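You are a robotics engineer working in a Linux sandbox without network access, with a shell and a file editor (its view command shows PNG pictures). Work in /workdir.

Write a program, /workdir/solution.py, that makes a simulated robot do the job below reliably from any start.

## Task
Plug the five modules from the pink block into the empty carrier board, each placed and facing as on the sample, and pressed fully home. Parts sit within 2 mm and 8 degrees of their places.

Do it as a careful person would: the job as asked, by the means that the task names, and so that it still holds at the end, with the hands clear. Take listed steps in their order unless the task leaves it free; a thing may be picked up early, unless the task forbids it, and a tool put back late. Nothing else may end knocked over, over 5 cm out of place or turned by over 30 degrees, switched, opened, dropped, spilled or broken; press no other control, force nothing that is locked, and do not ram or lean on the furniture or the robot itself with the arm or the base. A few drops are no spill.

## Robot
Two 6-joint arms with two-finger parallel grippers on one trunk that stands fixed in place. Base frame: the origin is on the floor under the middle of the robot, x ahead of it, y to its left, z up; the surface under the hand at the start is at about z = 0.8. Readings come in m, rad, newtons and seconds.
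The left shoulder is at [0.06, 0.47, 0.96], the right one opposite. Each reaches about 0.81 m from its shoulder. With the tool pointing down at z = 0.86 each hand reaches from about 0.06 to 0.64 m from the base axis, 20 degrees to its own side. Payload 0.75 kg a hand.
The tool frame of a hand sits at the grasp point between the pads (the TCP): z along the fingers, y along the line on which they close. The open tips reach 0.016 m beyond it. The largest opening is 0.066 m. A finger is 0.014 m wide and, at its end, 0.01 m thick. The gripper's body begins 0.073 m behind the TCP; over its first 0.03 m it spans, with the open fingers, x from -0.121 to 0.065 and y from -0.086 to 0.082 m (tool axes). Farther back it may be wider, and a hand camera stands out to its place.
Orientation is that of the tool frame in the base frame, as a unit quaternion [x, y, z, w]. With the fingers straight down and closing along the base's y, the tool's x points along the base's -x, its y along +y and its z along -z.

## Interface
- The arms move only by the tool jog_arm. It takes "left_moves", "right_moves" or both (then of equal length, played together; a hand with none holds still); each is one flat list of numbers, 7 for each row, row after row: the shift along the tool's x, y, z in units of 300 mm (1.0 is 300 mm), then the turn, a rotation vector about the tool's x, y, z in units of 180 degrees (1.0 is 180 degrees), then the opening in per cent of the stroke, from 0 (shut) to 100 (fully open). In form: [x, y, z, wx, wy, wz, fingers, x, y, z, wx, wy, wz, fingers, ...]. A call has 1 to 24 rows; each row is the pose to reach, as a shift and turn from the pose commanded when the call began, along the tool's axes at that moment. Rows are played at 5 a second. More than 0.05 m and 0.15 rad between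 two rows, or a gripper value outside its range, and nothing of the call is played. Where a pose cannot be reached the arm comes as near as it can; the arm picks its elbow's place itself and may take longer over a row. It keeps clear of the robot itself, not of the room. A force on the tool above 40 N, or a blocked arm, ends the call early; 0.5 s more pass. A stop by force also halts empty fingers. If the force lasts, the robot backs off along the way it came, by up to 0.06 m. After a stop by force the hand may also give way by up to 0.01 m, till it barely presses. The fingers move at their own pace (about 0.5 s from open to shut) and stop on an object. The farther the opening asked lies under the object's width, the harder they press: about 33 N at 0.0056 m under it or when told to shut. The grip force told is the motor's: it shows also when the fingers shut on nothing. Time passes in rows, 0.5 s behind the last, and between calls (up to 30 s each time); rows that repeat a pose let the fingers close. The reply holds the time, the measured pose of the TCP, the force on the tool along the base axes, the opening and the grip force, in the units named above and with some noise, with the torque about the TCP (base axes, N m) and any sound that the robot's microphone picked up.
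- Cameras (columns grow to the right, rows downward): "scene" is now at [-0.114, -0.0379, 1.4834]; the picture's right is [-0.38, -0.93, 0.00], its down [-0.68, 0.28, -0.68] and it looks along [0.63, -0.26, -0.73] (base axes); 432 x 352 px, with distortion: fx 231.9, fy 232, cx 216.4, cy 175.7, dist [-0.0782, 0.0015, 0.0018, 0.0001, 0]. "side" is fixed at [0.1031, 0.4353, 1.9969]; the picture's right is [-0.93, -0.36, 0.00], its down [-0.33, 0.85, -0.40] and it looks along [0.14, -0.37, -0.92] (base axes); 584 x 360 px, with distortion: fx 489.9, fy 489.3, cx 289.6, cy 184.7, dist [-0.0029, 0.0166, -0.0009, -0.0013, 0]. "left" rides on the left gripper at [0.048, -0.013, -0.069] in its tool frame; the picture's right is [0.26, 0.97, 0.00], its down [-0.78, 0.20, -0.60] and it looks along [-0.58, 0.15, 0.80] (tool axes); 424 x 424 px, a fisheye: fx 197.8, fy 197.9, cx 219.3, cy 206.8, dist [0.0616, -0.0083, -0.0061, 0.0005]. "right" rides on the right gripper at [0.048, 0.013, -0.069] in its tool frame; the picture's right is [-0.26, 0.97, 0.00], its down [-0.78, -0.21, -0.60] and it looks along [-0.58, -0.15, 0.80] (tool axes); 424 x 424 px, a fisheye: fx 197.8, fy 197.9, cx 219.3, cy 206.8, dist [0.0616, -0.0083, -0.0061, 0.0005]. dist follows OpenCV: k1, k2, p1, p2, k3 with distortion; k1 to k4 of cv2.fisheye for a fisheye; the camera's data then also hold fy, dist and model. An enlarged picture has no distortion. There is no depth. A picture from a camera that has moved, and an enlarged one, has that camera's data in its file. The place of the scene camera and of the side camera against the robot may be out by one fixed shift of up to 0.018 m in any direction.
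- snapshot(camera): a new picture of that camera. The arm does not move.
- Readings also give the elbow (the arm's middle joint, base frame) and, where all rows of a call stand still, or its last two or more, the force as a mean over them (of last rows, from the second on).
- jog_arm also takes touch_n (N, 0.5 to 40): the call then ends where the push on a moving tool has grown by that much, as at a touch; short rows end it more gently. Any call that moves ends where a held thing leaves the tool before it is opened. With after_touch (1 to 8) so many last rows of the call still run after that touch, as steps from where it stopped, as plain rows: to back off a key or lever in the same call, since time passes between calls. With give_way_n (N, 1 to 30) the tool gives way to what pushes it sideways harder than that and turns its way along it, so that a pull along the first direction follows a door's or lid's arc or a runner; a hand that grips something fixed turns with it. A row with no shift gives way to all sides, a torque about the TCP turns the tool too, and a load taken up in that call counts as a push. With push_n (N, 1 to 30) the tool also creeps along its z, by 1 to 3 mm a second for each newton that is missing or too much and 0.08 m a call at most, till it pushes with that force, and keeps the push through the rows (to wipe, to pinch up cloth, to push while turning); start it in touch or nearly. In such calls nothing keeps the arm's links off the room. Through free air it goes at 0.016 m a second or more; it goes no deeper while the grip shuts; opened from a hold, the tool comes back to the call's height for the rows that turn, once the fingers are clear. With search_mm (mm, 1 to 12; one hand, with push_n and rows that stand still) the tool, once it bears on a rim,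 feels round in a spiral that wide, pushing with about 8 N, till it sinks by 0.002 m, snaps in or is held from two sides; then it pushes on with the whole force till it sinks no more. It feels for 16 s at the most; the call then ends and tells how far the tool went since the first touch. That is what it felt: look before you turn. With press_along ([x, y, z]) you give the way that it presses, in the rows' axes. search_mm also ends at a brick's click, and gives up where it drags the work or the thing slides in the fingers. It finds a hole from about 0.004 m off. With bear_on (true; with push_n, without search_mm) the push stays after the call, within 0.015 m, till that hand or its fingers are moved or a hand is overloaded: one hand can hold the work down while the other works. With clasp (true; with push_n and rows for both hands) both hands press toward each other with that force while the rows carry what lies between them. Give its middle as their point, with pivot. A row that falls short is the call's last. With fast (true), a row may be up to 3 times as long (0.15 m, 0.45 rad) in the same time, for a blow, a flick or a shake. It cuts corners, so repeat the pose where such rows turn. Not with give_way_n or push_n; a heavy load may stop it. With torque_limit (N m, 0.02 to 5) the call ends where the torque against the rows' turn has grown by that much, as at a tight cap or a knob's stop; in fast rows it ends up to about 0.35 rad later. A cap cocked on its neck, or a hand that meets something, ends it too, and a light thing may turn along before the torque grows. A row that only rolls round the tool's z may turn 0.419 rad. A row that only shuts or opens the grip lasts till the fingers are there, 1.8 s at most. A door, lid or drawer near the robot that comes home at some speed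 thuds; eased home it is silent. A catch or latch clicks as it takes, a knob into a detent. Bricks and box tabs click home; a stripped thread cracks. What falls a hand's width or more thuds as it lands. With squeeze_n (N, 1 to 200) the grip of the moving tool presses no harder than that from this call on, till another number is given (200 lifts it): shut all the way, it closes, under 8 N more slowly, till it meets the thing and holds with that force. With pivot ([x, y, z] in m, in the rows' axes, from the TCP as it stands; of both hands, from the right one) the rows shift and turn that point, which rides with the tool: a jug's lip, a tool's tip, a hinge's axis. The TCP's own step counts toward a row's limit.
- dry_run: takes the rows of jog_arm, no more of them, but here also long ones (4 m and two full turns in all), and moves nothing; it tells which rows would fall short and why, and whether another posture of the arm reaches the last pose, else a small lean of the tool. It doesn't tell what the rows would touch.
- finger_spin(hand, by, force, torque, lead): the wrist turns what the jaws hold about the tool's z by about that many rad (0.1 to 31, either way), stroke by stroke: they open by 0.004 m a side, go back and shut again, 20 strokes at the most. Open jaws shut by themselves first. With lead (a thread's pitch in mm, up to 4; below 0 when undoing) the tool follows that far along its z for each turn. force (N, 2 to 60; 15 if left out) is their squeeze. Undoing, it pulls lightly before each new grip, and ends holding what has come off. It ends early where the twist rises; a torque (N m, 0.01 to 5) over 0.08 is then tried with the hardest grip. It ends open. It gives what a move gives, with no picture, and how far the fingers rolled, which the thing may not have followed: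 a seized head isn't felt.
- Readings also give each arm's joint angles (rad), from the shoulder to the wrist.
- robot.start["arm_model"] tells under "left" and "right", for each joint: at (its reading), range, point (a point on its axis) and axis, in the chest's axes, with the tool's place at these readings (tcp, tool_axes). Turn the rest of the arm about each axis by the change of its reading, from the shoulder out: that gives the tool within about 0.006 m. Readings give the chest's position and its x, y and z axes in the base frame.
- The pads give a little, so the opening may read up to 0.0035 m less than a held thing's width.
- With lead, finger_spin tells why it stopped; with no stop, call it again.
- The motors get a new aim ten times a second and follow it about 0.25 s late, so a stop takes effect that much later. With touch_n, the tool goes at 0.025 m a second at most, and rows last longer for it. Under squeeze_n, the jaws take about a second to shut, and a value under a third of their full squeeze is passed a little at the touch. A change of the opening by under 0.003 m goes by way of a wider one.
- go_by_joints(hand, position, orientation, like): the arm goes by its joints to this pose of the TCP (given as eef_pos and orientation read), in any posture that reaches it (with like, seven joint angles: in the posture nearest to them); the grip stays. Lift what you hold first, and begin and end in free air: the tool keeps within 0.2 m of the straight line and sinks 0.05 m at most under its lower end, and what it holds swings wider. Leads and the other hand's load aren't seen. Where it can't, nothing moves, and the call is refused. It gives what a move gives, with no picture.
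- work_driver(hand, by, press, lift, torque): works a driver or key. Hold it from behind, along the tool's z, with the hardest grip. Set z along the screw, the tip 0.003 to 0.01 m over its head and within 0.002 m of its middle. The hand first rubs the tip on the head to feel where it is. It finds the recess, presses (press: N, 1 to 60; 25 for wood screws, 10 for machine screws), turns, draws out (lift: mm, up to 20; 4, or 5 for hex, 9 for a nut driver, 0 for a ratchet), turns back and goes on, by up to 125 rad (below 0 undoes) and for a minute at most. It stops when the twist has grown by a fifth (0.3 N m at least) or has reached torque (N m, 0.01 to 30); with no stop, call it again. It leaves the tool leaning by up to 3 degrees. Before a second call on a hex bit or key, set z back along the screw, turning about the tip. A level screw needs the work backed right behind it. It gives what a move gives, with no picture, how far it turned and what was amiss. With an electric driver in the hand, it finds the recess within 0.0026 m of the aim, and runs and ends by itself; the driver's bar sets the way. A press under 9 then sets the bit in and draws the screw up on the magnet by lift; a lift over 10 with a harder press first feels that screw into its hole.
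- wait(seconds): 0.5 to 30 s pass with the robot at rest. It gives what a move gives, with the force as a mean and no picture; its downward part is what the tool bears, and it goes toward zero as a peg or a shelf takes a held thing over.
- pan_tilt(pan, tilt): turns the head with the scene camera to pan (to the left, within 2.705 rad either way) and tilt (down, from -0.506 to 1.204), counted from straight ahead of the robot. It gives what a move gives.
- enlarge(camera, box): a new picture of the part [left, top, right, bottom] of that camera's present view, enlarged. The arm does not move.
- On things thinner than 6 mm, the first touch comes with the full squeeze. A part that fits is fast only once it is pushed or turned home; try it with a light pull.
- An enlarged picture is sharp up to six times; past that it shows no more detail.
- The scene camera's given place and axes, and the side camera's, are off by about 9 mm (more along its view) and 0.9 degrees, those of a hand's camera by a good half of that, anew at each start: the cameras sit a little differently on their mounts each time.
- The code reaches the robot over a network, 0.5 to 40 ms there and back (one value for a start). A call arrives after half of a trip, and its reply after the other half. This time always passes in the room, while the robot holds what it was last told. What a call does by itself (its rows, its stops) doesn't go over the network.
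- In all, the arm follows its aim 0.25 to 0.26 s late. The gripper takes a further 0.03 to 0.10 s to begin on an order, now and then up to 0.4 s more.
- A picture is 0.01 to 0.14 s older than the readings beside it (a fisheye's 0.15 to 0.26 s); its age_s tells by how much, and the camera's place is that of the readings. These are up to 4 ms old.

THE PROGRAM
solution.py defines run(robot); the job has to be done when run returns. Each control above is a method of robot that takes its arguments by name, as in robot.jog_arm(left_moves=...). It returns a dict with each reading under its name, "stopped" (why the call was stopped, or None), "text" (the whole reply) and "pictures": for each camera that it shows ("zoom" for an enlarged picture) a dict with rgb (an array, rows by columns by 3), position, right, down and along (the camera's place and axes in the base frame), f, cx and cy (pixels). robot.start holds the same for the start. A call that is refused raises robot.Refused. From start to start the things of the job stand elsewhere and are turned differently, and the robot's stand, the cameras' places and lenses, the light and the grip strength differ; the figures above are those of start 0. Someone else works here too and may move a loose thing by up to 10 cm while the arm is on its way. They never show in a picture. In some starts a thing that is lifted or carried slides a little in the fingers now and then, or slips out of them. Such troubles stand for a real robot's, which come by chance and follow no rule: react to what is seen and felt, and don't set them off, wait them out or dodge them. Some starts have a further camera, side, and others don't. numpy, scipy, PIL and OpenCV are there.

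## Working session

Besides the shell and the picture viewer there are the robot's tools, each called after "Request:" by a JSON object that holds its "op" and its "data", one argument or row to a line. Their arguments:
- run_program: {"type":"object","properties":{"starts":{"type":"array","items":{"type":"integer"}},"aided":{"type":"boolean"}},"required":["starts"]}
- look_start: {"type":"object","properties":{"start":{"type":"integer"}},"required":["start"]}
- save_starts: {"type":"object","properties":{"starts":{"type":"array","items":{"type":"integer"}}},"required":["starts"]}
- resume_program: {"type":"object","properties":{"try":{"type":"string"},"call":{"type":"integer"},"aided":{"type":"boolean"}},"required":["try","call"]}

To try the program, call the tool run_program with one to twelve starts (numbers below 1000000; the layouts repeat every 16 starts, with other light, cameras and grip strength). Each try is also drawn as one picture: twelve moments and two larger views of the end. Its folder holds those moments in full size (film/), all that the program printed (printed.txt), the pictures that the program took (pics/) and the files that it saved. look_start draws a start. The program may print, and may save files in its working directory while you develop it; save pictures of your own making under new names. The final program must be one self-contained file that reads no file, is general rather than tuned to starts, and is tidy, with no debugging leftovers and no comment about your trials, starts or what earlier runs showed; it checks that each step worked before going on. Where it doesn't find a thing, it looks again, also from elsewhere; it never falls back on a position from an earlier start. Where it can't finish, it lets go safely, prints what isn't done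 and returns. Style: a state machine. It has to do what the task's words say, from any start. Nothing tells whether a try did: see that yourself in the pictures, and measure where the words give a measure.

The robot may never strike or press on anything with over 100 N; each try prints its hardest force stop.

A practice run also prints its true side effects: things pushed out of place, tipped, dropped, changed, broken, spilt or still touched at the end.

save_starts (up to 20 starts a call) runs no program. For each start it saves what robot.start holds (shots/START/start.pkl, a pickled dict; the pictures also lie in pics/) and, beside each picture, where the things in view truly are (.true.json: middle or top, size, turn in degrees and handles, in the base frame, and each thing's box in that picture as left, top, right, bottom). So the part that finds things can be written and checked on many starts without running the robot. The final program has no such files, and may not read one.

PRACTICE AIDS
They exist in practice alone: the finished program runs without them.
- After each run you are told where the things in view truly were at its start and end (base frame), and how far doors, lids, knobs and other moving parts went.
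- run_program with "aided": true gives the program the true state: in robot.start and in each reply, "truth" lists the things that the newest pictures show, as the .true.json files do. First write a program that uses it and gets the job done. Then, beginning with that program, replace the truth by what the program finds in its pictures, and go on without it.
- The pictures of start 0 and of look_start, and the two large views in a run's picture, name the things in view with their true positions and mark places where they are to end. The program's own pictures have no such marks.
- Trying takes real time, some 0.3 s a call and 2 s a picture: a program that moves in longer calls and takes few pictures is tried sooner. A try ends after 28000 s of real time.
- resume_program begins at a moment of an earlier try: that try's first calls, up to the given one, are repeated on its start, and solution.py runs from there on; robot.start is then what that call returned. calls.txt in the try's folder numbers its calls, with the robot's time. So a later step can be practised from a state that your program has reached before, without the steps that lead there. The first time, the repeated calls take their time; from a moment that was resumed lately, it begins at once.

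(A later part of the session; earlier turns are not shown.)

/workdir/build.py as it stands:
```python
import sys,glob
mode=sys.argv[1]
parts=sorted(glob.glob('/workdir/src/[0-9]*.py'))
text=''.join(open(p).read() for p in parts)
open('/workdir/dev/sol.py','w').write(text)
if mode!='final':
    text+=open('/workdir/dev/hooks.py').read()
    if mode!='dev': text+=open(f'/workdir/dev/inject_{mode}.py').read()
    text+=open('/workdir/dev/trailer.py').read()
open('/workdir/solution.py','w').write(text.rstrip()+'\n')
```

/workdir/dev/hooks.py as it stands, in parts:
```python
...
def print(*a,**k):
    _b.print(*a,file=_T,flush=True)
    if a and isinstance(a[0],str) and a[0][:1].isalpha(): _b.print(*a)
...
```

```bash
cd /workdir && python3 build.py final && cat src/50_job.py
```

```text
# ---------------------------------------------------------------- the job

ENTRY = SOCKET_TOP + PLUG_END - SEATED      # a module's height over its seat when the plug meets the socket's rim
TRAVEL_HEIGHT = 100
# Where to look: for the boards, on the table before the robot; for the modules, round the pink block.
SURVEY_PLACES = [(400, 30), (400, 250), (400, -200), (550, 30)]
SEARCH_PLACES = [(0, 20), (-170, 20), (150, 20), (-100, 190), (100, 190), (-330, 60), (310, 40)]


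class State(Enum):
    """Each state's value names the method of Job that does its work and gives the next state."""
    SURVEY = 'survey'
    CALIBRATE = 'calibrate'
    READ_SAMPLE = 'read_sample'
    SEARCH = 'search'
    PLAN = 'plan'
    APPROACH = 'approach'
    GRASP = 'grasp'
    CARRY = 'carry'
    ALIGN = 'align'
    PLUG_IN = 'plug_in'
    SET_DOWN = 'set_down'
    PUT_BACK = 'put_back'
    RELEASE = 'release'
    INSPECT = 'inspect'
    RECOVER = 'recover'
    CHECK = 'check'
    DONE = 'done'


class Job:
    MOST_STEPS = 400
    MOST_SETBACKS = 10      # for one module, or for getting ready

    def __init__(self, robot):
        self.body = Body(robot)
        self.head = Head(self.body)
        self.arms = [Arm(self.body, hand) for hand in ('left', 'right')]
        self.bench = Bench()
        self.move = None                                    # the move under way
        self.held = None                                    # its module's pose in the tool frame, while gripped
        self.origin = None                                  # the tool's pose when it took the module
        self.goal = None                                    # the tool's pose that puts the module in its place
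        self.looks = 0                                      # hovers since the last try at a grasp
        self.misses = 0                                     # setbacks with the present grip
        self.jolted = False                                 # whether an arm was stopped since the last check
        self.setbacks = Counter()
        self.failures = {module: [] for module in MODULES}  # hand and tool pose of grasps not to be repeated
        self.refuted = {module: [] for module in MODULES}   # places where a module seemed to be, and was not

    def run(self):
        state = State.SURVEY
        for _ in range(self.MOST_STEPS):
            try:
                state = getattr(self, state.value)()
            except (Setback, ValueError, cv2.error) as setback:     # the latter: a fit with nothing to go by
                subject = self.move.module if self.move else None
                print(f'{state.value}{f" ({subject.name})" if subject else ""}: {setback}')
                self.setbacks[subject] += 1
                state = State.RECOVER
            if state is State.DONE or max(self.setbacks.values(), default=0) > 2 * self.MOST_SETBACKS:
                break
        self.finish()

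    def pending(self):
        """The modules that are neither mounted nor given up."""
        return [m for m in MODULES if m not in self.bench.mounted and self.setbacks[m] < self.MOST_SETBACKS]

    def missing(self):
        return [module for module in self.pending() if module not in self.bench.loose]

    def planner(self, module, bench):
        return Planner(bench, self.arms, module, bench.loose[module], self.failures[module])

    def make_way(self, arm=None):
        for other in self.arms:
            if other is not arm:
                other.park()

    def hand_views(self, place, distance, radius, arms=None):
        """Pictures of the place from one viewpoint after another, each unlike the earlier ones."""
        for arm in arms or sorted(self.arms, key=lambda arm: norm(arm.shoulder - place)):
            poses = arm.viewpoints(place, [distance])
            if len(poses) < 12:
                poses = arm.viewpoints(place, [distance, 1.5 * distance, 2 * distance])
            if not poses:
                continue
            postures = arm.joints_for(np.array(poses)) * (3, 3, 3, 2, 2, 0.7)
            novelty = 100 - norm(postures - postures.mean(0))
            for _ in range(min(7, len(poses))):
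                choice = novelty.argmax()
                novelty = np.minimum(novelty, norm(postures - postures[choice]))
                self.make_way(arm)
                arm.travel(poses[choice], 120, FULL_GAP)
                yield arm.look(place, radius)

    # -- getting ready

    def survey(self):
        """With the scene camera, find the carrier, the sample, the pink block and, to keep clear of it, the tray."""
        for arm in self.arms:
            arm.back_off()
        self.make_way()
        bench = self.bench
        place = np.array([*SURVEY_PLACES[self.setbacks[None] % len(SURVEY_PLACES)], TABLE])
        self.head.face(place)
        wide = self.head.look(place, 400)
        if bench.carrier is None:
            bench.carrier = self.find_flat(wide, place, BOARD, BOARD_TOP, 'carrier')
        wide.screens = [(BOARD, bench.carrier)]
        if bench.sample is None:
            bench.sample = self.find_flat(wide, bench.carrier[:3, 3], SAMPLE, BOARD_TOP, 'sample')
        wide.screens.append((SAMPLE_SPACE, bench.sample))
        if bench.block is None:
            bench.block = self.find_flat(wide, bench.carrier[:3, 3], BLOCK, BLOCK_TOP, 'pink block')
        with suppress(Setback):
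            bench.tray = self.find_flat(wide, bench.block[:3, 3], TRAY, TRAY_TOP, 'tray')
        return State.CALIBRATE

    def find_flat(self, wide, place, shape, top, name):
        """The pose of a level thing with its face that high over the table, sought round the place in a wide view."""
        level, tried = TABLE + top + shape.middle[2], []
        for _, guess in match(wide, shape, np.array([*place[:2], level]), UPRIGHT, 320, round(shape.radius / 3.4)):
            middle = at_height(wide, apply(guess, shape.middle), level)
            if len(tried) < 3 and all(norm(middle - other) > 50 for other in tried):
                tried.append(middle)
                view = self.head.look(middle, 115)
                fit = fit_resting(view, shape, middle, UPRIGHT, 30, 2)
                if fit.edges > 0.68 and fit.colours > 0.45:
                    return frame(turn(Z * heading(fit.pose)), at_height(view, fit.pose[:3, 3], TABLE + top))
        raise Setback(f'the {name} does not show where it seemed to be')

    def calibrate(self):
        """Find each hand's fingers in its camera, then learn the arm's errors from views of the carrier."""
        carrier = self.bench.carrier
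        for arm in self.arms:
            if arm.mount is arm.given_mount:
                self.find_fingers(arm)
            if len(arm.sightings) >= 3:
                continue
            for view in self.hand_views(carrier[:3, 3], 230, 115, [arm]):
                turns = [turn(Z * yaw * DEG) @ carrier[:3, :3] for yaw in (-7, 0, 7)]
                fit = fit_resting(view, BOARD, carrier[:3, 3], turns, 60, 1)
                if fit.edges > 0.7 and fit.doubt < 1:
                    miss = offset(carrier, fit.pose)
                    arm.learn(view, fit.pose, carrier)
                    if len(arm.sightings) >= 3 and norm(miss[:3]) < 2.5 and norm(miss[3:]) < 0.6 * DEG:
                        break
            if len(arm.sightings) < 3:
                raise Setback(f'the {arm.hand} camera did not find the carrier')
        return State.READ_SAMPLE

    def find_fingers(self, arm):
        mounts = []
        self.make_way(arm)
        for x, y, opening in ((400, 250, 55), (400, 250, 30), (450, 150, 45), (380, 80, 35), (480, 330, 50)):
            arm.travel(frame(pointing(0), (x, arm.side * y, TABLE + 170)), 130, opening)
            view = arm.look(apply(arm.tool, (0, 0, -3)), opening / 2 + 22)
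            view.screens = []
            fit = fit_fingers(view, finger_shape(arm.gap), view.tool)
            if fit.edges > 0.7:
                mount = inv(fit.pose) @ view.pose
                for other in mounts:
                    if norm(offset(*map(inv, (mount, other)))[:3]) < 2:
                        arm.mount = moved(mount, offset(mount, other) / 2)
                        return
                mounts.append(mount)
        raise Setback(f'the {arm.hand} camera did not find its fingers')

    def read_sample(self):
        """See which way each module faces on the sample."""
        bench, evidence = self.bench, np.zeros(len(MODULES))
        middle = apply(bench.sample, SAMPLE.middle)
        for view in self.hand_views(middle, 200, 100):
            fit = fit_resting(view, SAMPLE, middle, [bench.sample[:3, :3]], 20, 1)
            if fit.edges < 0.6:
                continue
            bench.sample = levelled(fit.pose)
            evidence += [right_way_round(view, module.shape, fit.pose @ module.seat()) for module in MODULES]
            if np.abs(evidence).min() > 0.1:
                bench.facing = {m: 0.0 if e > 0 else math.pi for m, e in zip(MODULES, evidence)}
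                return State.SEARCH
        raise Setback('the modules on the sample could not be made out')

    # -- finding and choosing

    def search(self):
        """Look for the modules whose place is not known: with the scene camera, then from nearby with the hands."""
        bench = self.bench
        self.make_way()
        view = self.head.look(bench.block[:3, 3], 200)
        if not self.follow_block(view):
            with suppress(Setback):
                bench.block = self.find_flat(view, bench.block[:3, 3], BLOCK, BLOCK_TOP, 'pink block')
        row = unit(bench.block[:3, 3] - bench.carrier[:3, 3]) * (1, 1, 0)
        places = [bench.block[:3, 3] + across * row + ahead * np.cross(Z, row) for across, ahead in SEARCH_PLACES]
        scene_views = ((self.head.look(place, 150), place) for place in places)
        hand_views = ((view, place) for first in (0, 1) for place in places
                      for view in itertools.islice(self.hand_views(place, 250, 160), first, first + 1))
        likely = []
        for count, (view, place) in enumerate(itertools.chain(scene_views, hand_views)):
            likely += self.candidates(view, place)
            for score, module, pose in sorted(likely, key=lambda candidate: -candidate[0]):
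                free = all(norm(pose[:2, 3] - other[:2, 3]) > 16 for _, other in bench.modules())
                if module in self.missing() and free and score > 0.76 - 0.02 * count:
                    bench.loose[module] = pose
            if not self.missing():
                return State.PLAN
        for module in self.missing():
            print(f'search: the {module.name} module is not to be seen')
            self.setbacks[module] += self.MOST_SETBACKS // 2
        return State.PLAN

    def candidates(self, view, place):
        """(score, module, pose) for whatever looks like a missing module in the picture."""
        bench, found = self.bench, []
        view.screens += [(SAMPLE_SPACE, bench.sample)] + bench.modules()
        relief = Relief([(BOARD, bench.carrier), (BLOCK, bench.block)])
        floors = [(spot, min(relief.at(spot), TABLE + BOARD_TOP)) for spot in spots(view, place, 190, 22)]
        floors = [(at_height(view, spot, floor + PLUG_END), floor) for spot, floor in floors]
        for module in self.missing():
            rough = [match(view, module.shape, spot, ROUGH, 14, 20)[0] for spot, _ in floors]
            scores = [score + 0.3 * painted(view, module, pose) for score, pose in rough]
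            for index in np.argsort(scores)[::-1][:4]:
                floor = floors[index][1]
                fit = identify(view, module, apply(rough[index][1], module.shape.middle), 12, floor)
                if fit is None or view.shows(apply(fit.pose, module.shape.corners)).mean() < 0.7:
                    continue
                middle = apply(fit.pose, module.shape.middle)
                pose = shift(at_height(view, middle, floor + module.shape.height(fit.pose)) - middle) @ fit.pose
                refuted = sum(norm(pose[:2, 3] - other) < 15 for other in self.refuted[module])
                pale = max(0, 0.7 - painted(view, module, fit.pose))
                found.append((fit.score - 0.08 * refuted - 0.25 * pale, module, pose))
                if found[-1][0] > 0.76:
                    break
        return found

    def plan(self):
        """Choose the next move, an easy one if there is a choice."""
        bench, last = self.bench, self.move and self.move.arm
        self.move = None
        if not self.pending() or (self.jolted and bench.mounted):
            return State.CHECK
        self.jolted = False
        moves = [self.planner(module, bench).easiest() for module in self.pending() if module in bench.loose]
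        ranks = [(self.rank(move) + 2 * (move.arm is not last), move) for move in moves]
        if not ranks:
            return State.SEARCH
        rank, move = min(ranks, key=lambda pair: pair[0])
        if np.isinf(rank):
            print(f'plan: the {move.module.name} module is out of reach')
            self.setbacks[move.module] += 2
            self.refuted[move.module].append(bench.loose.pop(move.module)[:2, 3])
            return State.PLAN
        self.move = move
        return State.APPROACH

    def rank(self, move):
        """Early come modules whose seat lies between two others, or that mounted ones would hinder; tall ones late."""
        bench, module = self.bench, move.module
        sides = {np.sign(m.socket[0] - module.socket[0]) for m in MODULES if m.socket[1] == module.socket[1]}
        rank = move.cost + 2 * self.setbacks[module] + module.shape.corners[:, 2].max() / 3 - 9 * (len(sides) == 3)
        seats = [bench.seat(other)[:2, 3] for other in self.pending() if other is not module]
        if np.isfinite(move.cost) and any(norm(seat - bench.loose[module][:2, 3]) < 80 for seat in seats):
            later = self.planner(module, bench.without_others(module)).easiest()
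            rank -= 3 * np.clip(later.cost - move.cost, 0, 30)
        return rank + 150 * self.crowded(module)

    def crowded(self, module):
        """Whether a loose module lies so near this one's seat that it could get caught under it."""
        seat = self.bench.seat(module)[:2, 3]
        return any(norm(pose[:2, 3] - seat) < module.shape.radius + other.shape.radius
                   for other, pose in self.bench.loose.items() if other is not module)

    # -- taking a module

    def approach(self):
        """Hover over the module, see exactly how it lies, and fit the grasp to that."""
        bench, arm, module, grasp = self.bench, self.move.arm, self.move.module, self.move.grasp
        pose = bench.loose[module]
        tool = pose @ grasp['pose']
        self.make_way(arm)
        rise = max(30, apply(pose, module.shape.corners)[:, 2].max() + TIP + 12 - tool[2, 3])
        arm.travel(shift(Z * rise) @ tool, TRAVEL_HEIGHT, grasp['width'] + 14)
        self.failures[module].append((arm.hand, tool))
        self.look_at(arm, module, pose)
        self.failures[module].pop()
        self.looks += 1
        move = self.planner(module, bench).move(arm, keep=tool)
        if np.isinf(move.cost) or move.cost > self.move.cost + 4 * self.looks:
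            return State.PLAN
        self.move = move
        change = offset(tool, bench.loose[module] @ move.grasp['pose'])
        near = norm(change[:2]) < 15 and norm(change[3:]) < 16 * DEG
        return State.GRASP if near or self.looks > 3 else State.APPROACH

    def look_at(self, arm, module, expected):
        """Find the module near the expected pose with the hand's camera, and the pink block if it is beside it."""
        bench, middle = self.bench, apply(expected, module.shape.middle)
        view = arm.look(middle, module.shape.radius + 28)
        view.screens += bench.modules(but=module)
        fit = identify(view, module, middle, 18, middle[2] - module.shape.height(expected), expected)
        if fit is None:
            self.refuted[module].append(expected[:2, 3])
            raise Setback('the module is not where it was')
        bench.loose[module] = fit.pose
        view.screens.append((module.shape, fit.pose))
        self.follow_block(view)

    def follow_block(self, view):
        """Correct the pink block's pose by its edges, as it gets nudged; tells whether they showed."""
        fit = fit_edges(view, BLOCK, self.bench.block, (24, 12, 6, 3, 2), leeway=SLIDING)
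        if fit.edges > 0.55:
            self.bench.block = frame(turn(Z * heading(fit.pose)), (*fit.pose[:2, 3], TABLE + BLOCK_TOP))
        return fit.edges > 0.55

    def grasp(self):
        """Go down round the module and close on it."""
        arm, module, grasp = self.move.arm, self.move.module, self.move.grasp
        pose = self.bench.loose[module]
        tool = pose @ grasp['pose']
        self.failures[module].append((arm.hand, tool))
        self.looks = 0
        arm.opening = min(FULL_GAP, grasp['width'] + 2 * grasp['room'])
        above = shift(Z * (grasp['depth'] + 6)) @ tool
        if arm.lower(above, 9) > 2:
            raise Setback('the fingers were held up above the module')
        arm.centre(above, 1.2)
        short = arm.lower(tool, 4.5)
        if short > max(grasp['depth'] - 3, min(1.0 + 0.3 * len(self.failures[module]), 2.0)):
            raise Setback(f'the fingers were held up {short:.1f} mm above the grasp')
        arm.grip(0, squeeze_n=FIRM)
        if not self.gripping():
            raise Setback(f'the fingers closed to {arm.gap:.1f} mm')
        self.failures[module].pop()
        self.held = inv(arm.tool) @ pose
        self.held[1, 3] = 0
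        self.origin, self.misses = arm.tool, 0
        del self.bench.loose[module]
        return State.CARRY

    def gripping(self):
        gap, grasp = self.move.arm.gap, self.move.grasp
        if not grasp['exact']:
            return gap > 3
        return grasp['width'] - 4 < gap < min(grasp['width'] + 3, grasp['span'] + 1.5)

    # -- bringing it to its place

    def destination(self):
        return self.bench.seat(self.move.module) if self.move.rest is None else self.bench.block @ self.move.rest

    def carry(self):
        """Carry the module, no higher than the things on the way ask, to just over its destination."""
        arm = self.move.arm
        hover = shift(Z * (ENTRY + 12 if self.move.rest is None else 16)) @ self.destination() @ inv(self.held)
        way = np.linspace(arm.tool[:3, 3], hover[:3, 3], 40)
        highest = Relief(self.bench.things()).at(way, 45).max() - TABLE
        arm.grip(0, squeeze_n=LIGHT)
        arm.travel(hover, max(highest, 32) + 38)
        if not self.gripping():
            raise Setback('the module left the fingers')
        self.goal = self.destination() @ inv(self.held)
        return State.ALIGN if self.move.grasp['exact'] else State.SET_DOWN

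    def align(self):
        """See in one picture how the module sits in the fingers and where its destination is."""
        bench, move, arm, module = self.bench, self.move, self.move.arm, self.move.module
        place = self.destination()
        view = arm.look((place[:3, 3] + apply(arm.tool, self.held[:3, 3])) / 2 - 5 * Z, 62)
        pose = self.fit_held(view)
        self.held = inv(view.tool) @ pose
        grasps = np.array([move.grasp, move.grasp])
        rolled = abs(self.held[1, 2]) > math.sin(10 * DEG)      # askew between the pads, it bears no firm grip
        grasps['pose'][1], grasps['exact'][1] = inv(self.held), not rolled
        slip = offset(inv(move.grasp['pose']), self.held)
        planner = Planner(bench, self.arms, module, pose)
        meant, actual = planner.effort(arm, place[None], grasps)[0]
        if rolled or norm(slip[:3]) > 5 or norm(slip[3:]) > 7 * DEG or actual > meant + 10:
            better = planner.best(arm, grasps[1:], np.zeros(1))
            if np.isfinite(better.cost):
                self.move = better
                return State.CARRY
        view.screens += [(module.shape, pose)] + bench.modules()
        if move.rest is None:
            board = fit_edges(view, BOARD, bench.carrier, CLOSING, leeway=FIXED)
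            if board.edges < 0.6:
                raise Setback('the carrier does not show under the module')
            self.goal = board.pose @ module.seat(bench.facing[module]) @ inv(self.held)
            return State.PLUG_IN
        if not self.follow_block(view):
            raise Setback('the pink block does not show under the module')
        self.goal = place @ inv(self.held)
        return State.SET_DOWN

    def fit_held(self, view):
        shape, expected = self.move.module.shape, view.tool @ self.held
        fit = fit_edges(view, shape, expected, CLOSING, leeway=(6, 6, 6, 0.1, 0.1, 0.1))
        if fit.edges < 0.85:
            turns = [turn(view.tool[:3, 1] * a * DEG) @ expected[:3, :3] for a in range(-48, 49, 8)]
            guesses = match(view, shape, apply(expected, shape.middle), turns, 14)
            slipped = max((fit_edges(view, shape, T, CLOSING) for _, T in guesses[:3]), key=lambda other: other.edges)
            fit = slipped if slipped.edges > fit.edges + 0.1 else fit
        if fit.edges < 0.6:
            raise Setback('the module does not show in the fingers')
        return fit.pose

    def plug_in(self):
        """Steer the plug into the socket, let the socket guide it, and press until it snaps home."""
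        arm, goal = self.move.arm, self.goal
        above = shift(Z * (ENTRY + 2.5)) @ goal
        arm.grip(0, squeeze_n=FIRM)
        arm.lower(above, 4)
        arm.centre(above, 0.7)
        self.body.sounds.clear()
        line = goal
        for _ in range(24):
            arm.steer(shift(Z * (arm.height_over(line) - 2.2)) @ line)
            snapped = any('snap' in sound or 'click' in sound for sound in self.body.sounds)
            entered = snapped or arm.height_over(goal) < ENTRY - 2.5
            if entered and line is goal:
                line = frame(goal[:3, :3], arm.tool[:3, 3])
            if arm.push - arm.friction > (12 if snapped else 24 if entered else 14):
                break
        if not entered:
            raise Setback('the plug bears on the rim of the socket')
        if not snapped:
            self.misses += 1
            raise Setback('the module did not snap home')
        return State.RELEASE

    def set_down(self):
        """Stand the module on the pink block, for another grasp."""
        arm = self.move.arm
        arm.lower(shift(Z * 4) @ self.goal, 6)
        arm.centre(shift(Z * 4) @ self.goal, 2)
        if arm.lower(shift(-Z * 8) @ self.goal, 2) < 1:
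            raise Setback('the module did not meet the pink block')
        return State.RELEASE

    def put_back(self):
        """Give up this grip: stand the module where it was taken from."""
        arm = self.move.arm
        arm.grip(0, squeeze_n=LIGHT)
        arm.travel(shift(Z * 20) @ self.origin, TRAVEL_HEIGHT)
        arm.lower(self.origin, 4)
        self.release()
        return self.start_over()

    def release(self):
        """Let the module go, and rise."""
        self.bench.loose[self.move.module] = self.move.arm.tool @ self.held
        self.open_wide()
        self.move.arm.move(shift(Z * 45) @ self.move.arm.tool)
        return State.INSPECT

    def open_wide(self):
        """Open past the module's outermost edges, so that it is free to settle."""
        arm, grasp = self.move.arm, self.move.grasp
        self.held = None
        arm.grip(max(grasp['span'], arm.gap) + 2 * grasp['room'])

    def inspect(self):
        """See that the module has stayed as it was put."""
        bench, arm, module = self.bench, self.move.arm, self.move.module
        if self.move.rest is not None:
            self.failures[module].append((arm.hand, self.origin))
            self.look_at(arm, module, bench.loose[module])
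            return State.PLAN
        place = bench.seat(module)[:3, 3]
        further = itertools.islice(self.hand_views(place, 160, 75, [arm]), 2)
        if not any(self.sits_home(view, module) for view in itertools.chain([arm.look(place, 65)], further)):
            raise Setback('the module does not sit home')
        del bench.loose[module]
        bench.mounted[module] = module.seat(bench.facing[module])
        return State.PLAN

    def sits_home(self, view, module):
        """Whether the picture shows the module right down in its socket, and facing as on the sample."""
        bench, shape, seat = self.bench, module.shape, module.seat(self.bench.facing[module])
        others = bench.modules(but=module)
        board = fit_edges(view, BOARD, bench.carrier, CLOSING, others + [(shape, bench.carrier @ seat)], FIXED)
        fit = fit_edges(view, shape, board.pose @ seat, (8, 6, 3, 2), others, (2, 2, 2, 0.05, 0.05, 0.05))
        miss = offset(board.pose @ seat, fit.pose)
        seen = board.edges > 0.6 and fit.edges > 0.6 and right_way_round(view, shape, fit.pose) > -0.03
        return seen and norm(miss[:2]) < 1.8 and miss[2] < 1.2 and norm(miss[3:]) < 5 * DEG

    # -- setbacks and the end

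    def recover(self):
        """Back off; go on with the module if it is still in the fingers, else look for it anew."""
        if self.move is None:
            for arm in self.arms:
                arm.back_off()
            if self.setbacks[None] >= self.MOST_SETBACKS:
                return State.DONE
            return State.SEARCH if self.bench.facing else State.SURVEY
        arm = self.move.arm
        self.jolted |= arm.astray
        self.body.call('wait', seconds=1)
        if self.held is not None and self.gripping():
            arm.back_off()
            self.misses += 1
            return State.CARRY if self.misses < (4 if self.move.rest is None else 2) else State.PUT_BACK
        if arm.opening == 0:
            self.open_wide()
        arm.back_off()
        return self.start_over()

    def start_over(self):
        self.bench.loose.pop(self.move.module, None)
        self.held = self.move = None
        return State.SEARCH

    def check(self):
        """After a jolt, and at the end, see that the mounted modules still sit home."""
        bench = self.bench
        self.jolted = False
        doubted = list(bench.mounted)
        for view in itertools.islice(self.hand_views(apply(bench.carrier, (0, 5, 12)), 180, 85), 4):
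            doubted = [module for module in doubted if not self.sits_home(view, module)]
            if not doubted:
                break
        for module in doubted:
            print(f'check: the {module.name} module does not sit home')
            self.setbacks[module] += 2
            del bench.mounted[module]
        if not self.pending():
            return State.DONE
        return State.SEARCH if self.missing() else State.PLAN

    def finish(self):
        try:
            if self.held is not None:
                self.put_back()
            self.make_way()
        except Setback as setback:
            print(f'finish: {setback}')
        left = [module.name for module in MODULES if module not in self.bench.mounted]
        print(f'Not plugged in: {", ".join(left)}.' if left else 'All five modules are plugged in as on the sample.')


def run(robot):
    Job(robot).run()
```

```bash
cd /workdir && cat src/00_head.py src/10_shapes.py; ls; ls dev; cat dev/hooks.py dev/trailer.py
```

```text
"""Plug five modules into the carrier board, each placed and facing as on the sample.

Lengths are in mm, angles in rad, poses are 4 x 4 matrices.  The world frame is the robot's
base frame as the scene camera sees it; each arm is calibrated against the carrier board.
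"""
import copy
import itertools
import math
from collections import Counter
from contextlib import suppress
from dataclasses import dataclass
from enum import Enum
from functools import cached_property

import cv2
import numpy as np
from scipy.optimize import least_squares
from scipy.spatial import ConvexHull
from scipy.spatial.transform import Rotation

DEG = math.pi / 180
X, Y, Z = np.eye(3)
TABLE = 800.0


# ---------------------------------------------------------------- poses

def frame(R=np.eye(3), p=(0, 0, 0)):
    T = np.eye(4)
    T[:3, :3], T[:3, 3] = R, p
    return T


def shift(p):
    return frame(p=p)


def inv(T):
    return frame(T[:3, :3].T, -T[:3, :3].T @ T[:3, 3])


def turn(vector):
    return cv2.Rodrigues(np.asarray(vector, float))[0]


def turn_of(R):
    return Rotation.from_matrix(R).as_rotvec()


def apply(T, points):
    return np.asarray(points, float) @ T[:3, :3].T + T[:3, 3]


def norm(v):
    return np.linalg.norm(v, axis=-1)


def unit(v):
    return v / (norm(v)[..., None] + 1e-12)


def angle(a, b):
    return math.atan2(norm(np.cross(a, b)), np.dot(a, b))


def swing(a, b):
    """The smallest rotation that takes direction a to direction b."""
    return turn(unit(np.cross(a, b)) * angle(a, b))


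def heading(R):
    """The turn about the vertical that is left of R when its tilt is taken out."""
    level = swing(R[:3, 2], Z) @ R[:3, :3]
    return math.atan2(level[1, 0], level[0, 0])


def offset(A, B):
    """Shift and rotation vector that take pose A to pose B."""
    return np.r_[B[:3, 3] - A[:3, 3], turn_of(B[:3, :3] @ A[:3, :3].T)]


def moved(T, step):
    return frame(turn(step[3:]) @ T[:3, :3], T[:3, 3] + step[:3])


def grid(xs, ys, z):
    x, y = np.meshgrid(xs, ys)
    return np.stack([x, y, np.full(x.shape, z)], -1).astype(float)


# ---------------------------------------------------------------- what the things look like

PAINT = dict(black=(20, 20, 20), white=(215, 215, 210), metal=(160, 160, 155), plate=(200, 205, 215),
             red=(175, 25, 30), yellow=(210, 175, 20), blue=(20, 75, 170), green=(45, 125, 50),
             purple=(100, 30, 95), orange=(215, 130, 40), teal=(35, 135, 125), pink=(230, 150, 160),
             shade=(100, 45, 55), wood=(175, 150, 110))


def box(x, y, bottom, top, length, width):
    return np.array([(x + i * length / 2, y + j * width / 2, z)
                     for i in (-1, 1) for j in (-1, 1) for z in (bottom, top)])


def drum(x, y, bottom, top, radius, top_radius=None, sides=16):
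    a = np.arange(sides) * 2 * math.pi / sides
    return np.vstack([np.c_[x + r * np.cos(a), y + r * np.sin(a), np.full(sides, z)]
                      for z, r in ((bottom, radius), (top, top_radius or radius))])


class Shape:
    """Convex parts (corners, paint, trust in their edges) and printed lines, with points along the edges."""

    def __init__(self, parts, lines=(), spacing=1.5):
        self.parts = parts
        self.corners = np.vstack([part[0] for part in parts])
        self.middle = (self.corners.min(0) + self.corners.max(0)) / 2
        self.radius = norm(self.corners - self.middle).max()
        self.paint = np.array([PAINT[part[1]] for part in parts], float)
        hulls = [ConvexHull(part[0]) for part in parts]
        self.centroid = np.average([hull.points.mean(0) for hull in hulls], 0, [hull.volume for hull in hulls])
        planes, edges = [], [(a, b, -1, 1, Z, -Z) for a, b in lines]
        for k, ((corners, _, trust), hull) in enumerate(zip(parts, hulls)):
            planes.append(np.unique(hull.equations.round(6), axis=0))
            for face, (triangle, neighbours) in enumerate(zip(hull.simplices, hull.neighbors)):
                for opposite, other in enumerate(neighbours):
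                    n1, n2 = hull.equations[face, :3], hull.equations[other, :3]
                    if trust and other > face and n1 @ n2 < 0.9999:
                        edges.append((*corners[np.delete(triangle, opposite)], k, trust, n1, n2))
        self.first_plane = np.cumsum([0] + [len(p) for p in planes[:-1]])
        self.planes = np.vstack(planes)
        rows = [(a + (b - a) * (i + 0.5) / n, unit(b - a), *rest) for a, b, *rest in edges
                for n in [max(1, int(norm(b - a) / spacing))] for i in range(n)]
        self.points, self.along, self.owner, self.trust, self.face1, self.face2 = map(np.array, zip(*rows))

    def cast(self, eye, points):
        """For rays from the eye: how far before each point they meet a part, and which part (-1: none)."""
        slope = self.planes[:, :3] @ unit(points - eye).T
        slope[np.abs(slope) < 1e-9] = 1e-9
        way = -(self.planes[:, :3] @ eye + self.planes[:, 3])[:, None] / slope
        enter = np.maximum.reduceat(np.where(slope < 0, way, -np.inf), self.first_plane)
        leave = np.minimum.reduceat(np.where(slope > 0, way, np.inf), self.first_plane)
        enter = np.where((enter < leave - 0.05) & (leave > 0), enter, np.inf)
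        first = enter.min(0)
        return norm(points - eye) - first, np.where(np.isfinite(first), enter.argmin(0), -1)

    def height(self, R):
        """How high the middle lies when the shape rests on a level surface, turned by R."""
        return -((self.corners - self.middle) @ R[2, :3]).min()

    def settled(self, axis, tilt):
        """The tilt (whole degrees) at which the shape comes to rest when it is let go at the given one."""
        while True:
            heights = [-((self.corners - self.centroid) @ turn(axis * (tilt + d) * DEG)[2]).min() for d in (0, -1, 1)]
            if np.argmin(heights) == 0:
                return tilt
            tilt += (0, -1, 1)[np.argmin(heights)]


BOARD_TOP = 12.0        # the carrier's face over the table
SOCKET_TOP = 9.0        # a socket's rim over the carrier's face
SEATED = 13.2           # a seated module's face over the carrier's face
PCB = 1.6               # thickness of a module's board
PLUG_END = 12.0         # a plug's end under the module's face
PLUG_WIDTH = 5.8
COLLAR_END = SEATED - SOCKET_TOP    # the wider root of a plug, which comes to lie on the socket's rim


class Module:
    """A module in its own frame: the origin is the middle of its face, the plug lies along x."""

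    def __init__(self, name, colour, size, socket, socket_length, fittings, top_heavy=0):
        self.name, self.colour, self.size = name, colour, np.array(size)
        self.socket, self.socket_length = socket, socket_length
        self.plug_size = (socket_length - 4.4, PLUG_WIDTH)
        plug = (box(0, 0, -PLUG_END, -PCB, *self.plug_size), 'black', 0.3)
        board = (box(0, 0, -PCB, 0, *(self.size - 0.1)), colour, 1)
        collar = (box(0, 0, -COLLAR_END, -PCB, socket_length - 0.4, PLUG_WIDTH + 4), 'black', 0.3)
        self.shape = Shape([plug, board, collar] + fittings, spacing=1.0)
        self.shape.centroid += top_heavy * Z    # its weight lies that much higher than its bulk

    def seat(self, facing=0.0):
        return frame(turn(Z * facing), (*self.socket, SEATED))


def key(x, y, colour):
    return [(box(x, y, 0, 3.4, 6.3, 6.3), 'black', 1), (drum(x, y, 3.9, 7.0, 3.9), colour, 1)]


MODULES = [
    Module('controller', 'purple', (52, 22), (-22, 28.5), 35.2, [
        (box(-22.3, 0, 0, 3.3, 7.7, 7.3), 'metal', 0.3), (box(4, 0, 0, 1.1, 9, 8.9), 'black', 1),
        (box(-10, 0, 0, 1.1, 4, 4.9), 'black', 1), (box(19, 0, 0, 2.5, 4.2, 5.1), 'metal', 0.3)]),
    Module('radio', 'green', (32, 18), (40, 28.5), 16.2, [
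        (box(-6, 0, 0, 2.8, 16.8, 14.8), 'metal', 0.5)]),
    Module('screen', 'blue', (32, 30), (0, -19.5), 24.2, [
        (box(0, 3.5, 0, 2.5, 28.8, 18.8), 'black', 1), (box(0, -10, 0, 0.2, 13.9, 8), 'orange', 1)]),
    Module('keypad', 'yellow', (30, 30), (45, -19.5), 28.2,
           key(0, 9, 'white') + key(9, 0, 'blue') + key(0, -9, 'black') + key(-9, 0, 'red')),
    Module('thumbstick', 'red', (28, 30), (-45, -19.5), 20.2, [
        (box(0, 1, 0, 9.7, 15.7, 15.7), 'metal', 0.1), (box(0, -10.1, 0, 7.5, 9.8, 4.3), 'teal', 1),
        (drum(0, 1, 10, 15, 9, 5.3), 'black', 0.3), (drum(0, 1, 15, 23, 2.5, sides=8), 'black', 0),
        (drum(0, 1, 23, 25.5, 9), 'black', 0.5)], top_heavy=3),
]


def board_shape(mounted):
    """A board in its own frame (origin in the middle of its face), with modules at the given poses."""
    parts = [(box(0, 0.6, -11.4, -7.8, 137.15, 122.6), 'plate', 0.3), (box(0, 0.5, -PCB, 0, 128, 87), 'white', 0)]
    lines = []
    for module in MODULES:
        parts.append((box(*module.socket, 0, SOCKET_TOP, module.socket_length, 10.2), 'black', 1))
        corners = box(*module.socket, 0.02, 0.02, *(module.size - 0.17))[[0, 2, 6, 4]]
        lines += zip(corners, np.roll(corners, 1, 0))
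    for module, pose in mounted.items():
        parts += [(apply(pose, corners), paint, trust) for corners, paint, trust in module.shape.parts[1:]]
    return Shape(parts, lines, spacing=2.0)


BOARD = board_shape({})
SAMPLE = board_shape({module: module.seat() for module in MODULES})
SAMPLE_SPACE = Shape([(box(0, 2, -BOARD_TOP, 40, 140, 130), 'white', 1)], spacing=20)
BLOCK_TOP = 9.0
BLOCK_SLOTS = [(-27, 54, 25), (27, 54, 17), (0, 2, 32), (-27, -50, 21), (27, -50, 13)]     # x, y, length
BLOCK = Shape([(box(0, 0, -BLOCK_TOP, -0.2, 103.9, 155.9), 'shade', 0), (box(0, 0, -0.2, 0, 104, 156), 'pink', 1)]
              + [(box(x, y, 0, 0.1, length, 6.9), 'shade', 1) for x, y, length in BLOCK_SLOTS], spacing=2.0)
TRAY_TOP = 16.0
TRAY = Shape([(box(0, 0, -TRAY_TOP, 0, 53, 53), 'black', 1), (drum(0, 0, 0, 8, 13.5, 12.5), 'white', 0),
              (drum(0, 0, 8, 16, 12.5, 3), 'white', 0)], spacing=2.0)
TIP = 16.0              # the ends of the pads beyond the tool's origin


def finger_shape(gap, length=44.0):
    """Both fingers as they look, in the tool frame, from their tips back over the given length."""
    tip = np.array([(x, gap / 2 + y, 14.6) for x in (-1.3, 8.7) for y in (-0.25, 1.55)])
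    root = np.array([(x, gap / 2 + y, -29.4) for x in (-17.1, 17.6) for y in (4.25, 20.7)])
    finger = np.vstack([tip, tip + (root - tip) * length / 44])
    return Shape([(finger * (1, side, 1), 'black', 1) for side in (-1, 1)], spacing=1.0)

__pycache__
build.py
dev
ed.py
pics
runs
shots
solution.py
src
start0
tile.py
trace.txt
v
20_vision_v1.py
__pycache__
all.pkl
ba.py
board.pkl
brief.sh
calls.py
collect.py
dbg.py
exp1.py
exp2.py
exp3.py
fit_all.py
fit_board.py
fit_fing.py
hooks.py
inject_drop.py
inject_rough.py
inject_stand.py
layouts.py
leads.py
lib.py
mkheld.py
mkset.py
mos.py
mosall.py
rect.py
rect2.py
reid.py
sample.pkl
seated.py
seg.py
sets
show.py
sol.py
solution_022.py
solution_024.py
solution_027.py
src_016
src_017
src_020
src_024
src_027
t1.py
t2.py
t3.py
t_conf.py
t_land.py
t_rel.py
t_rel2.py
t_slots.py
t_tray.py
th.py
tm.py
tp.py
tq.py
trailer.py
ts.py
tv.py
vis.py

# ---- dev hooks
import builtins as _b
_T=open('trace.txt','w')
def print(*a,**k):
    _b.print(*a,file=_T,flush=True)
    if a and isinstance(a[0],str) and a[0][:1].isalpha(): _b.print(*a)
def _D(x): return np.round(x/np.repeat((1,DEG),3),1)
def _wrap(owner,name,after):
    get=(lambda:owner[name]) if isinstance(owner,dict) else (lambda:getattr(owner,name))
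    f=get()
    def g(*a,**k):
        r=f(*a,**k);after(r,*a,**k);return r
    if isinstance(owner,dict): owner[name]=g
    else: setattr(owner,name,g)
_J=[]
def _state(name):
    f=getattr(Job,name)
    def g(self):
        _J[:]=[self];m=self.move
        print('[%d t%.0f] %s %s'%(sum(n!='note' for n,*_ in _LOG)-1,self.body.readings['t'],name.upper(),m.module.colour if m else ''))
        r=f(self)
        if name in('plan','approach','align') and self.move and (name!='align' or self.move is not m):
            mv=self.move;G=mv.grasp['pose'];Q=self.destination();P=self.bench.loose.get(mv.module,Q)
            d=lambda T:'%d/%.2f'%(angle(T[:3,2],-Z)/DEG*np.sign(T[2,0]+1e-6),mv.arm.joints_for(T)[2])
            print('   move %s %s%s c%.1f g%.1f d%.1f %s>%s %s'%(mv.module.colour,mv.arm.hand[0].upper(),('Y' if abs(G[1,1])>.5 else 'X')+('rough' if not mv.grasp['exact'] else 'plug' if mv.grasp['width'] not in mv.module.size else ''),mv.cost,mv.grasp['cost'],mv.grasp['depth'],d(P@G),d(Q@G),'' if mv.rest is None else 'REST%d'%(angle(mv.rest[:3,2],Z)/DEG)))
        if name in('grasp','carry','plug_in'): print('   grip %.1f mm %.1f N'%(m.arm.gap-m.grasp['width'],m.arm.reading('grasp_force')))
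        if name=='grasp': print('   gap',self.move.arm.gap-self.move.grasp['width'],'held',_D(offset(inv(self.move.grasp['pose']),self.held)))
        if name=='align': print('   held',_D(offset(inv(m.grasp['pose']),self.held)),'goal',_D(offset(self.destination()@inv(self.held),self.goal)) if r is not State.CARRY else '')
        if name=='survey': print('   ',[(T[:2,3].round(),round(heading(T)/DEG,1)) for T in(self.bench.carrier,self.bench.sample,self.bench.block)])
        if name=='read_sample': print('   ',list(self.bench.facing.values()))
        return r
    setattr(Job,name,g)
for _s in State:
    if _s is not State.DONE:_state(_s.value)
def _who(n=2): return [x.function for x in _ins.stack(0)[n:n+6]]
def _fit(r,view,shape,*a,**k):
    w=[x for x in _who(3) if x!='g']
    if w[0] in('fit_whole',) : return
    _show(r,view,shape,w[0])
def _show(r,view,shape,who):
    name={id(BOARD):'board',id(SAMPLE):'sample',id(BLOCK):'block',id(TRAY):'tray',**{id(m.shape):m.colour for m in MODULES}}.get(id(shape),'fingers')
    note('fit',who=who,name=name,pose=r.pose,cam=view.pose,screens=[T for _,T in view.screens],edges=r.edges,colours=r.colours,gap=_J[0].move.arm.gap if _J[0].move else 0)
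    print('     fit %s %s e%.2f c%.2f d%.2f'%(who,name,r.edges,r.colours,r.doubt),r.pose[:3,3].round(1),'yaw %.1f tilt %.1f'%(heading(r.pose)/DEG,angle(r.pose[:3,2],Z)/DEG))
_wrap(globals(),'fit_edges',_fit)
_wrap(globals(),'fit_resting',lambda r,view,shape,*a,**k:None if 'identify' in _who(3)[:2] else _show(r,view,shape,'rest'))
_wrap(globals(),'identify',lambda r,view,m,place,*a:_show(r,view,m.shape,'identify') if r else (note('nofit',name=m.colour,place=place,cam=view.pose,args=a),print('     no',m.colour,place.round())))
_wrap(Job,'sits_home',lambda r,*a:print('     sits_home',a[2].colour,r))
def _steer(r,arm,T):
    j=_J[0];w=_who(3)
    if 'plug_in' in w or 'set_down' in w: print('       ',_D(offset(j.goal,arm.tool))[:3],arm.push,j.body.readings.get('heard') or '')
    elif 'grasp' in w: print('       ',_D(offset(j.bench.loose[j.move.module]@j.move.grasp['pose'],arm.tool))[:3],arm.push)
_wrap(Arm,'steer',_steer)

# ---- dev logging (not in the final file)
import pickle as _pk, time as _time, traceback as _tb, inspect as _ins
np.set_printoptions(precision=2, suppress=True, linewidth=200)
_LOG = []
class _Spy:
    def __init__(s, robot): s._r = robot; s.start = robot.start; s.Refused = robot.Refused; _LOG.append(('start', {}, robot.start, ''))
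    def __getattr__(s, name):
        def f(**k):
            r = getattr(s._r, name)(**k)
            _LOG.append((name, k, r, '<'.join(x.function for x in _ins.stack(0)[2:7]))); return r
        return f
def note(kind, **k): _LOG.append(('note', k, {}, kind))
_run = run
def run(robot):
    t = _time.time(); c = _time.process_time()
    try: _run(_Spy(robot))
    except Exception: _tb.print_exc(file=__import__('sys').stdout)
    finally:
        _pk.dump(_LOG, open('log.pkl', 'wb'))
        print('wall %.0f cpu %.0f pictures %d' % (_time.time() - t, _time.process_time() - c, sum(n in ('enlarge', 'snapshot') for n, *_ in _LOG)))
```

```bash
cd /workdir && ls runs | tail -30; ls runs/032_start67 runs/033*; cat > /tmp/r.py <<'E'
import pickle,numpy as np
L=pickle.load(open('/workdir/runs/032_start67/log.pkl','rb'))
i=-1
for n,k,r,w in L:
    if n=='note': continue
    i+=1
    if 'out of reach' in r.get('text',''):
        print(i,n,w,[x for x in r if x not in('pictures','truth')]); print(r['text'][:900]); print()
E
python3 /tmp/r.py; cat runs/033*/printed.txt | head -80
```

```text
027_start42820
027_start65638
028_start330004
029_start310009
029_start330004
029_start340014
029_start350004
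030_start29
030_start310009
030_start33
030_start330004
030_start35
030_start38
031_start64
031_start67
031_start70
031_start73
031_start75
031_start78
032_start29
032_start310009
032_start33
032_start330004
032_start38
032_start50
032_start64
032_start67
032_start75
032_start78
033_start67
runs/032_start67:
calls.txt
film
film.png
log.pkl
pics
printed.txt
solution.py
trace.txt

runs/033_start67:
calls.txt
film
film.png
pics
printed.txt
solution.py
212 jog_arm play<steer<g<lower<set_down ['stopped', 'text', 't', 'left_eef_pos', 'left_orientation', 'left_force', 'left_ft_torque', 'left_finger_gap', 'left_grasp_force', 'left_joint angles', 'left_elbow', 'right_eef_pos', 'right_orientation', 'right_force', 'right_ft_torque', 'right_finger_gap', 'right_grasp_force', 'right_joint angles', 'right_elbow', 'right hand out of reach, approached as far as the arm can', "right joints allow a turn about the tool's z of", 'chest position', 'chest axes', 'head pan, tilt']
t: 304.7
left_eef_pos: [0.3281, 0.4441, 1.0439]
left_orientation: [-0.005, 1.0, 0.01, -0.005]
left_force: [-0.1, -0.5, -0.1]
left_ft_torque: [0.0, 0.0, 0.02]
left_finger_gap: 0.0659
left_grasp_force: 0.0
left_joint angles: [0.11, -0.284, 0.0, 1.927, -0.017, 1.513, 0.12]
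left_elbow: [0.0331, 0.4718, 1.263]
right_eef_pos: [0.3373, -0.1339, 0.8435]
right_orientation: [0.929, 0.028, 0.37, -0.005]
right_force: [-0.4, -2.3, 5.5]
right_ft_torque: [-0.01, 0.03, -0.07]
right_finger_gap: 0.0314
right_grasp_force: 8.4
right_joint angles: [1.169, 0.374, 0.0, 2.065, -1.196, 0.731, -1.086]
right_elbow: [0.1251, -0.316, 1.2162]
right hand out of reach, approached as far as the arm can: row 1 (row 1: the arm would meet the robot's body; short by 0.004 m and 0.0 rad)
right joints allow a turn about the tool's z of: [4.014, -1.92]
chest position: [-0.0001, -0.0, 0.9601]
chest axes: [[1.0, 0.0, 0.0], [0.0,

213 jog_arm play<steer<g<lower<set_down ['stopped', 'text', 't', 'left_eef_pos', 'left_orientation', 'left_force', 'left_ft_torque', 'left_finger_gap', 'left_grasp_force', 'left_joint angles', 'left_elbow', 'right_eef_pos', 'right_orientation', 'right_force', 'right_ft_torque', 'right_finger_gap', 'right_grasp_force', 'right_joint angles', 'right_elbow', 'right hand out of reach, approached as far as the arm can', "right joints allow a turn about the tool's z of", 'chest position', 'chest axes', 'head pan, tilt']
t: 305.4
left_eef_pos: [0.3281, 0.4441, 1.0439]
left_orientation: [-0.005, 1.0, 0.01, -0.005]
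left_force: [0.1, 0.5, -0.3]
left_ft_torque: [-0.03, -0.01, -0.04]
left_finger_gap: 0.0659
left_grasp_force: 0.1
left_joint angles: [0.11, -0.284, 0.0, 1.927, -0.017, 1.513, 0.12]
left_elbow: [0.0331, 0.4718, 1.263]
right_eef_pos: [0.3374, -0.1334, 0.8437]
right_orientation: [0.928, 0.029, 0.371, -0.005]
right_force: [1.2, 0.0, 3.9]
right_ft_torque: [-0.08, -0.06, -0.14]
right_finger_gap: 0.0314
right_grasp_force: 8.6
right_joint angles: [1.171, 0.374, 0.0, 2.065, -1.201, 0.731, -1.082]
right_elbow: [0.1251, -0.316, 1.2162]
right hand out of reach, approached as far as the arm can: row 1 (row 1: the arm would meet the robot's body; short by 0.007 m and 0.0 rad)
right joints allow a turn about the tool's z of: [4.014, -1.92]
chest position: [-0.0001, -0.0, 0.9601]
chest axes: [[1.0, 0.0, 0.0], [0

217 jog_arm play<steer<g<lower<set_down ['stopped', 'text', 't', 'left_eef_pos', 'left_orientation', 'left_force', 'left_ft_torque', 'left_finger_gap', 'left_grasp_force', 'left_joint angles', 'left_elbow', 'right_eef_pos', 'right_orientation', 'right_force', 'right_ft_torque', 'right_finger_gap', 'right_grasp_force', 'right_joint angles', 'right_elbow', 'right hand out of reach, approached as far as the arm can', "right joints allow a turn about the tool's z of", 'chest position', 'chest axes', 'head pan, tilt']
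t: 308.3
left_eef_pos: [0.3281, 0.4441, 1.0439]
left_orientation: [-0.005, 1.0, 0.01, -0.005]
left_force: [0.4, -0.4, -1.1]
left_ft_torque: [0.0, -0.03, 0.0]
left_finger_gap: 0.0659
left_grasp_force: 0.0
left_joint angles: [0.11, -0.284, 0.0, 1.927, -0.017, 1.513, 0.12]
left_elbow: [0.0331, 0.4718, 1.263]
right_eef_pos: [0.3365, -0.1333, 0.8425]
right_orientation: [0.928, 0.031, 0.371, -0.004]
right_force: [-0.8, -4.1, 4.8]
right_ft_torque: [-0.03, 0.02, 0.02]
right_finger_gap: 0.0314
right_grasp_force: 8.6
right_joint angles: [1.173, 0.377, 0.0, 2.066, -1.201, 0.731, -1.082]
right_elbow: [0.1232, -0.3165, 1.2179]
right hand out of reach, approached as far as the arm can: row 1 (row 1: the arm would meet the robot's body; short by 0.006 m and 0.0 rad)
right joints allow a turn about the tool's z of: [4.014, -1.92]
chest position: [-0.0001, -0.0, 0.9601]
chest axes: [[1.0, 0.0, 0.0], [0.0

227 jog_arm play<steer<g<lower<set_down ['stopped', 'text', 't', 'left_eef_pos', 'left_orientation', 'left_force', 'left_ft_torque', 'left_finger_gap', 'left_grasp_force', 'left_joint angles', 'left_elbow', 'right_eef_pos', 'right_orientation', 'right_force', 'right_ft_torque', 'right_finger_gap', 'right_grasp_force', 'right_joint angles', 'right_elbow', 'right hand out of reach, approached as far as the arm can', "right joints allow a turn about the tool's z of", 'chest position', 'chest axes', 'head pan, tilt']
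t: 315.6
left_eef_pos: [0.3281, 0.4441, 1.0439]
left_orientation: [-0.005, 1.0, 0.01, -0.005]
left_force: [0.4, 0.3, 0.0]
left_ft_torque: [-0.01, -0.01, 0.01]
left_finger_gap: 0.0659
left_grasp_force: 0.1
left_joint angles: [0.11, -0.284, 0.0, 1.927, -0.017, 1.513, 0.12]
left_elbow: [0.0331, 0.4718, 1.263]
right_eef_pos: [0.3365, -0.1329, 0.8421]
right_orientation: [0.929, 0.031, 0.37, -0.004]
right_force: [-2.1, -5.0, 3.6]
right_ft_torque: [0.0, 0.0, 0.07]
right_finger_gap: 0.0314
right_grasp_force: 8.7
right_joint angles: [1.173, 0.379, 0.0, 2.065, -1.201, 0.731, -1.082]
right_elbow: [0.1232, -0.3165, 1.2179]
right hand out of reach, approached as far as the arm can: row 1 (row 1: the arm would meet the robot's body; short by 0.003 m and 0.0 rad)
right joints allow a turn about the tool's z of: [4.014, -1.92]
chest position: [-0.0001, -0.0, 0.9601]
chest axes: [[1.0, 0.0, 0.0], [0.0, 1

840.0 right hand would fall short: row 2 (row 2: the arm would meet the robot's body; short by 0.011 m and 0.0 rad; no clear posture reaches the last pose from here)
910.0 every row is in reach
844.375 right hand would fall short: row 2 (row 2: the arm would meet the robot's body; short by 0.007 m and 0.0 rad; no clear posture reaches the last pose from here)
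846.5625 right hand would fall short: row 2 (row 2: the arm would meet the robot's body; short by 0.005 m and 0.0 rad; no clear posture reaches the last pose from here)
down -50 [(120, 848.75, True), (150, 848.75, True), (170, 848.75, True), (190, 848.75, True), (210, 811.5625, True), (230, 765.625, True), (250, 756.875, True), (280, 702.1875, None), (320, 702.1875, None)]
down -200 [(120, 848.75, True), (150, 848.75, True), (170, 848.75, True), (190, 848.75, True), (210, 813.75, True), (230, 765.625, True), (250, 756.875, True), (280, 702.1875, None), (320, 702.1875, None)]
0 3.1 [(240, 746, True, [297.0, 808.0], 119), (280, 744, True, [337.0, 806.0], 159), (320, 702, None, [377.0, 764.0], 199), (360, 702, None, [417.0, 764.0], 239), (400, 702, None, [457.0, 764.0], 279)]
0 1.6 [(240, 763, True, [265.0, 825.0], 154), (280, 702, None, [305.0, 764.0], 194), (320, 702, None, [345.0, 764.0], 234), (360, 702, None, [385.0, 764.0], 274), (400, 702, None, [425.0, 764.0], 314)]
0 0.0 [(240, 757, True, [183.0, 819.0], 172), (280, 702, None, [223.0, 764.0], 212), (320, 702, None, [263.0, 764.0], 252), (360, 702, None, [303.0, 764.0], 292), (400, 702, None, [343.0, 764.0], 332)]
25 3.1 [(240, 796, True, [100.0, 836.0], 80), (280, 796, True, [140.0, 836.0], 120), (320, 796, True, [180.0, 836.0], 160), (360, 702, None, [220.0, 742.0], 200), (400, 702, None, [260.0, 742.0], 240)]
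25 1.6 [(240, 798, True, [131.0, 828.0], 131), (280, 792, True, [171.0, 822.0], 171), (320, 702, None, [211.0, 732.0], 211), (360, 702, None, [251.0, 732.0], 251), (400, 702, None, [291.0, 732.0], 291)]
25 0.0 [(240, 796, True, [162.0, 828.0], 146), (280, 702, None, [202.0, 734.0], 186), (320, 702, None, [242.0, 734.0], 226), (360, 702, None, [282.0, 734.0], 266), (400, 702, None, [322.0, 734.0], 306)]
43 3.1 [(240, 702, None, [95.0, 697.0], 70), (280, 702, None, [135.0, 697.0], 110), (320, 702, None, [175.0, 697.0], 150), (360, 702, None, [215.0, 697.0], 190), (400, 702, None, [255.0, 697.0], 230)]
43 1.6 [(240, 829, True, [127.0, 824.0], 127), (280, 829, True, [167.0, 824.0], 167), (320, 722, True, [207.0, 717.0], 207), (360, 702, None, [247.0, 697.0], 247), (400, 702, None, [287.0, 697.0], 287)]
43 0.0 [(240, 822, True, [156.0, 829.0], 138), (280, 818, True, [196.0, 825.0], 178), (320, 731, True, [236.0, 737.0], 218), (360, 702, None, [276.0, 709.0], 258), (400, 702, None, [316.0, 709.0], 298)]
```

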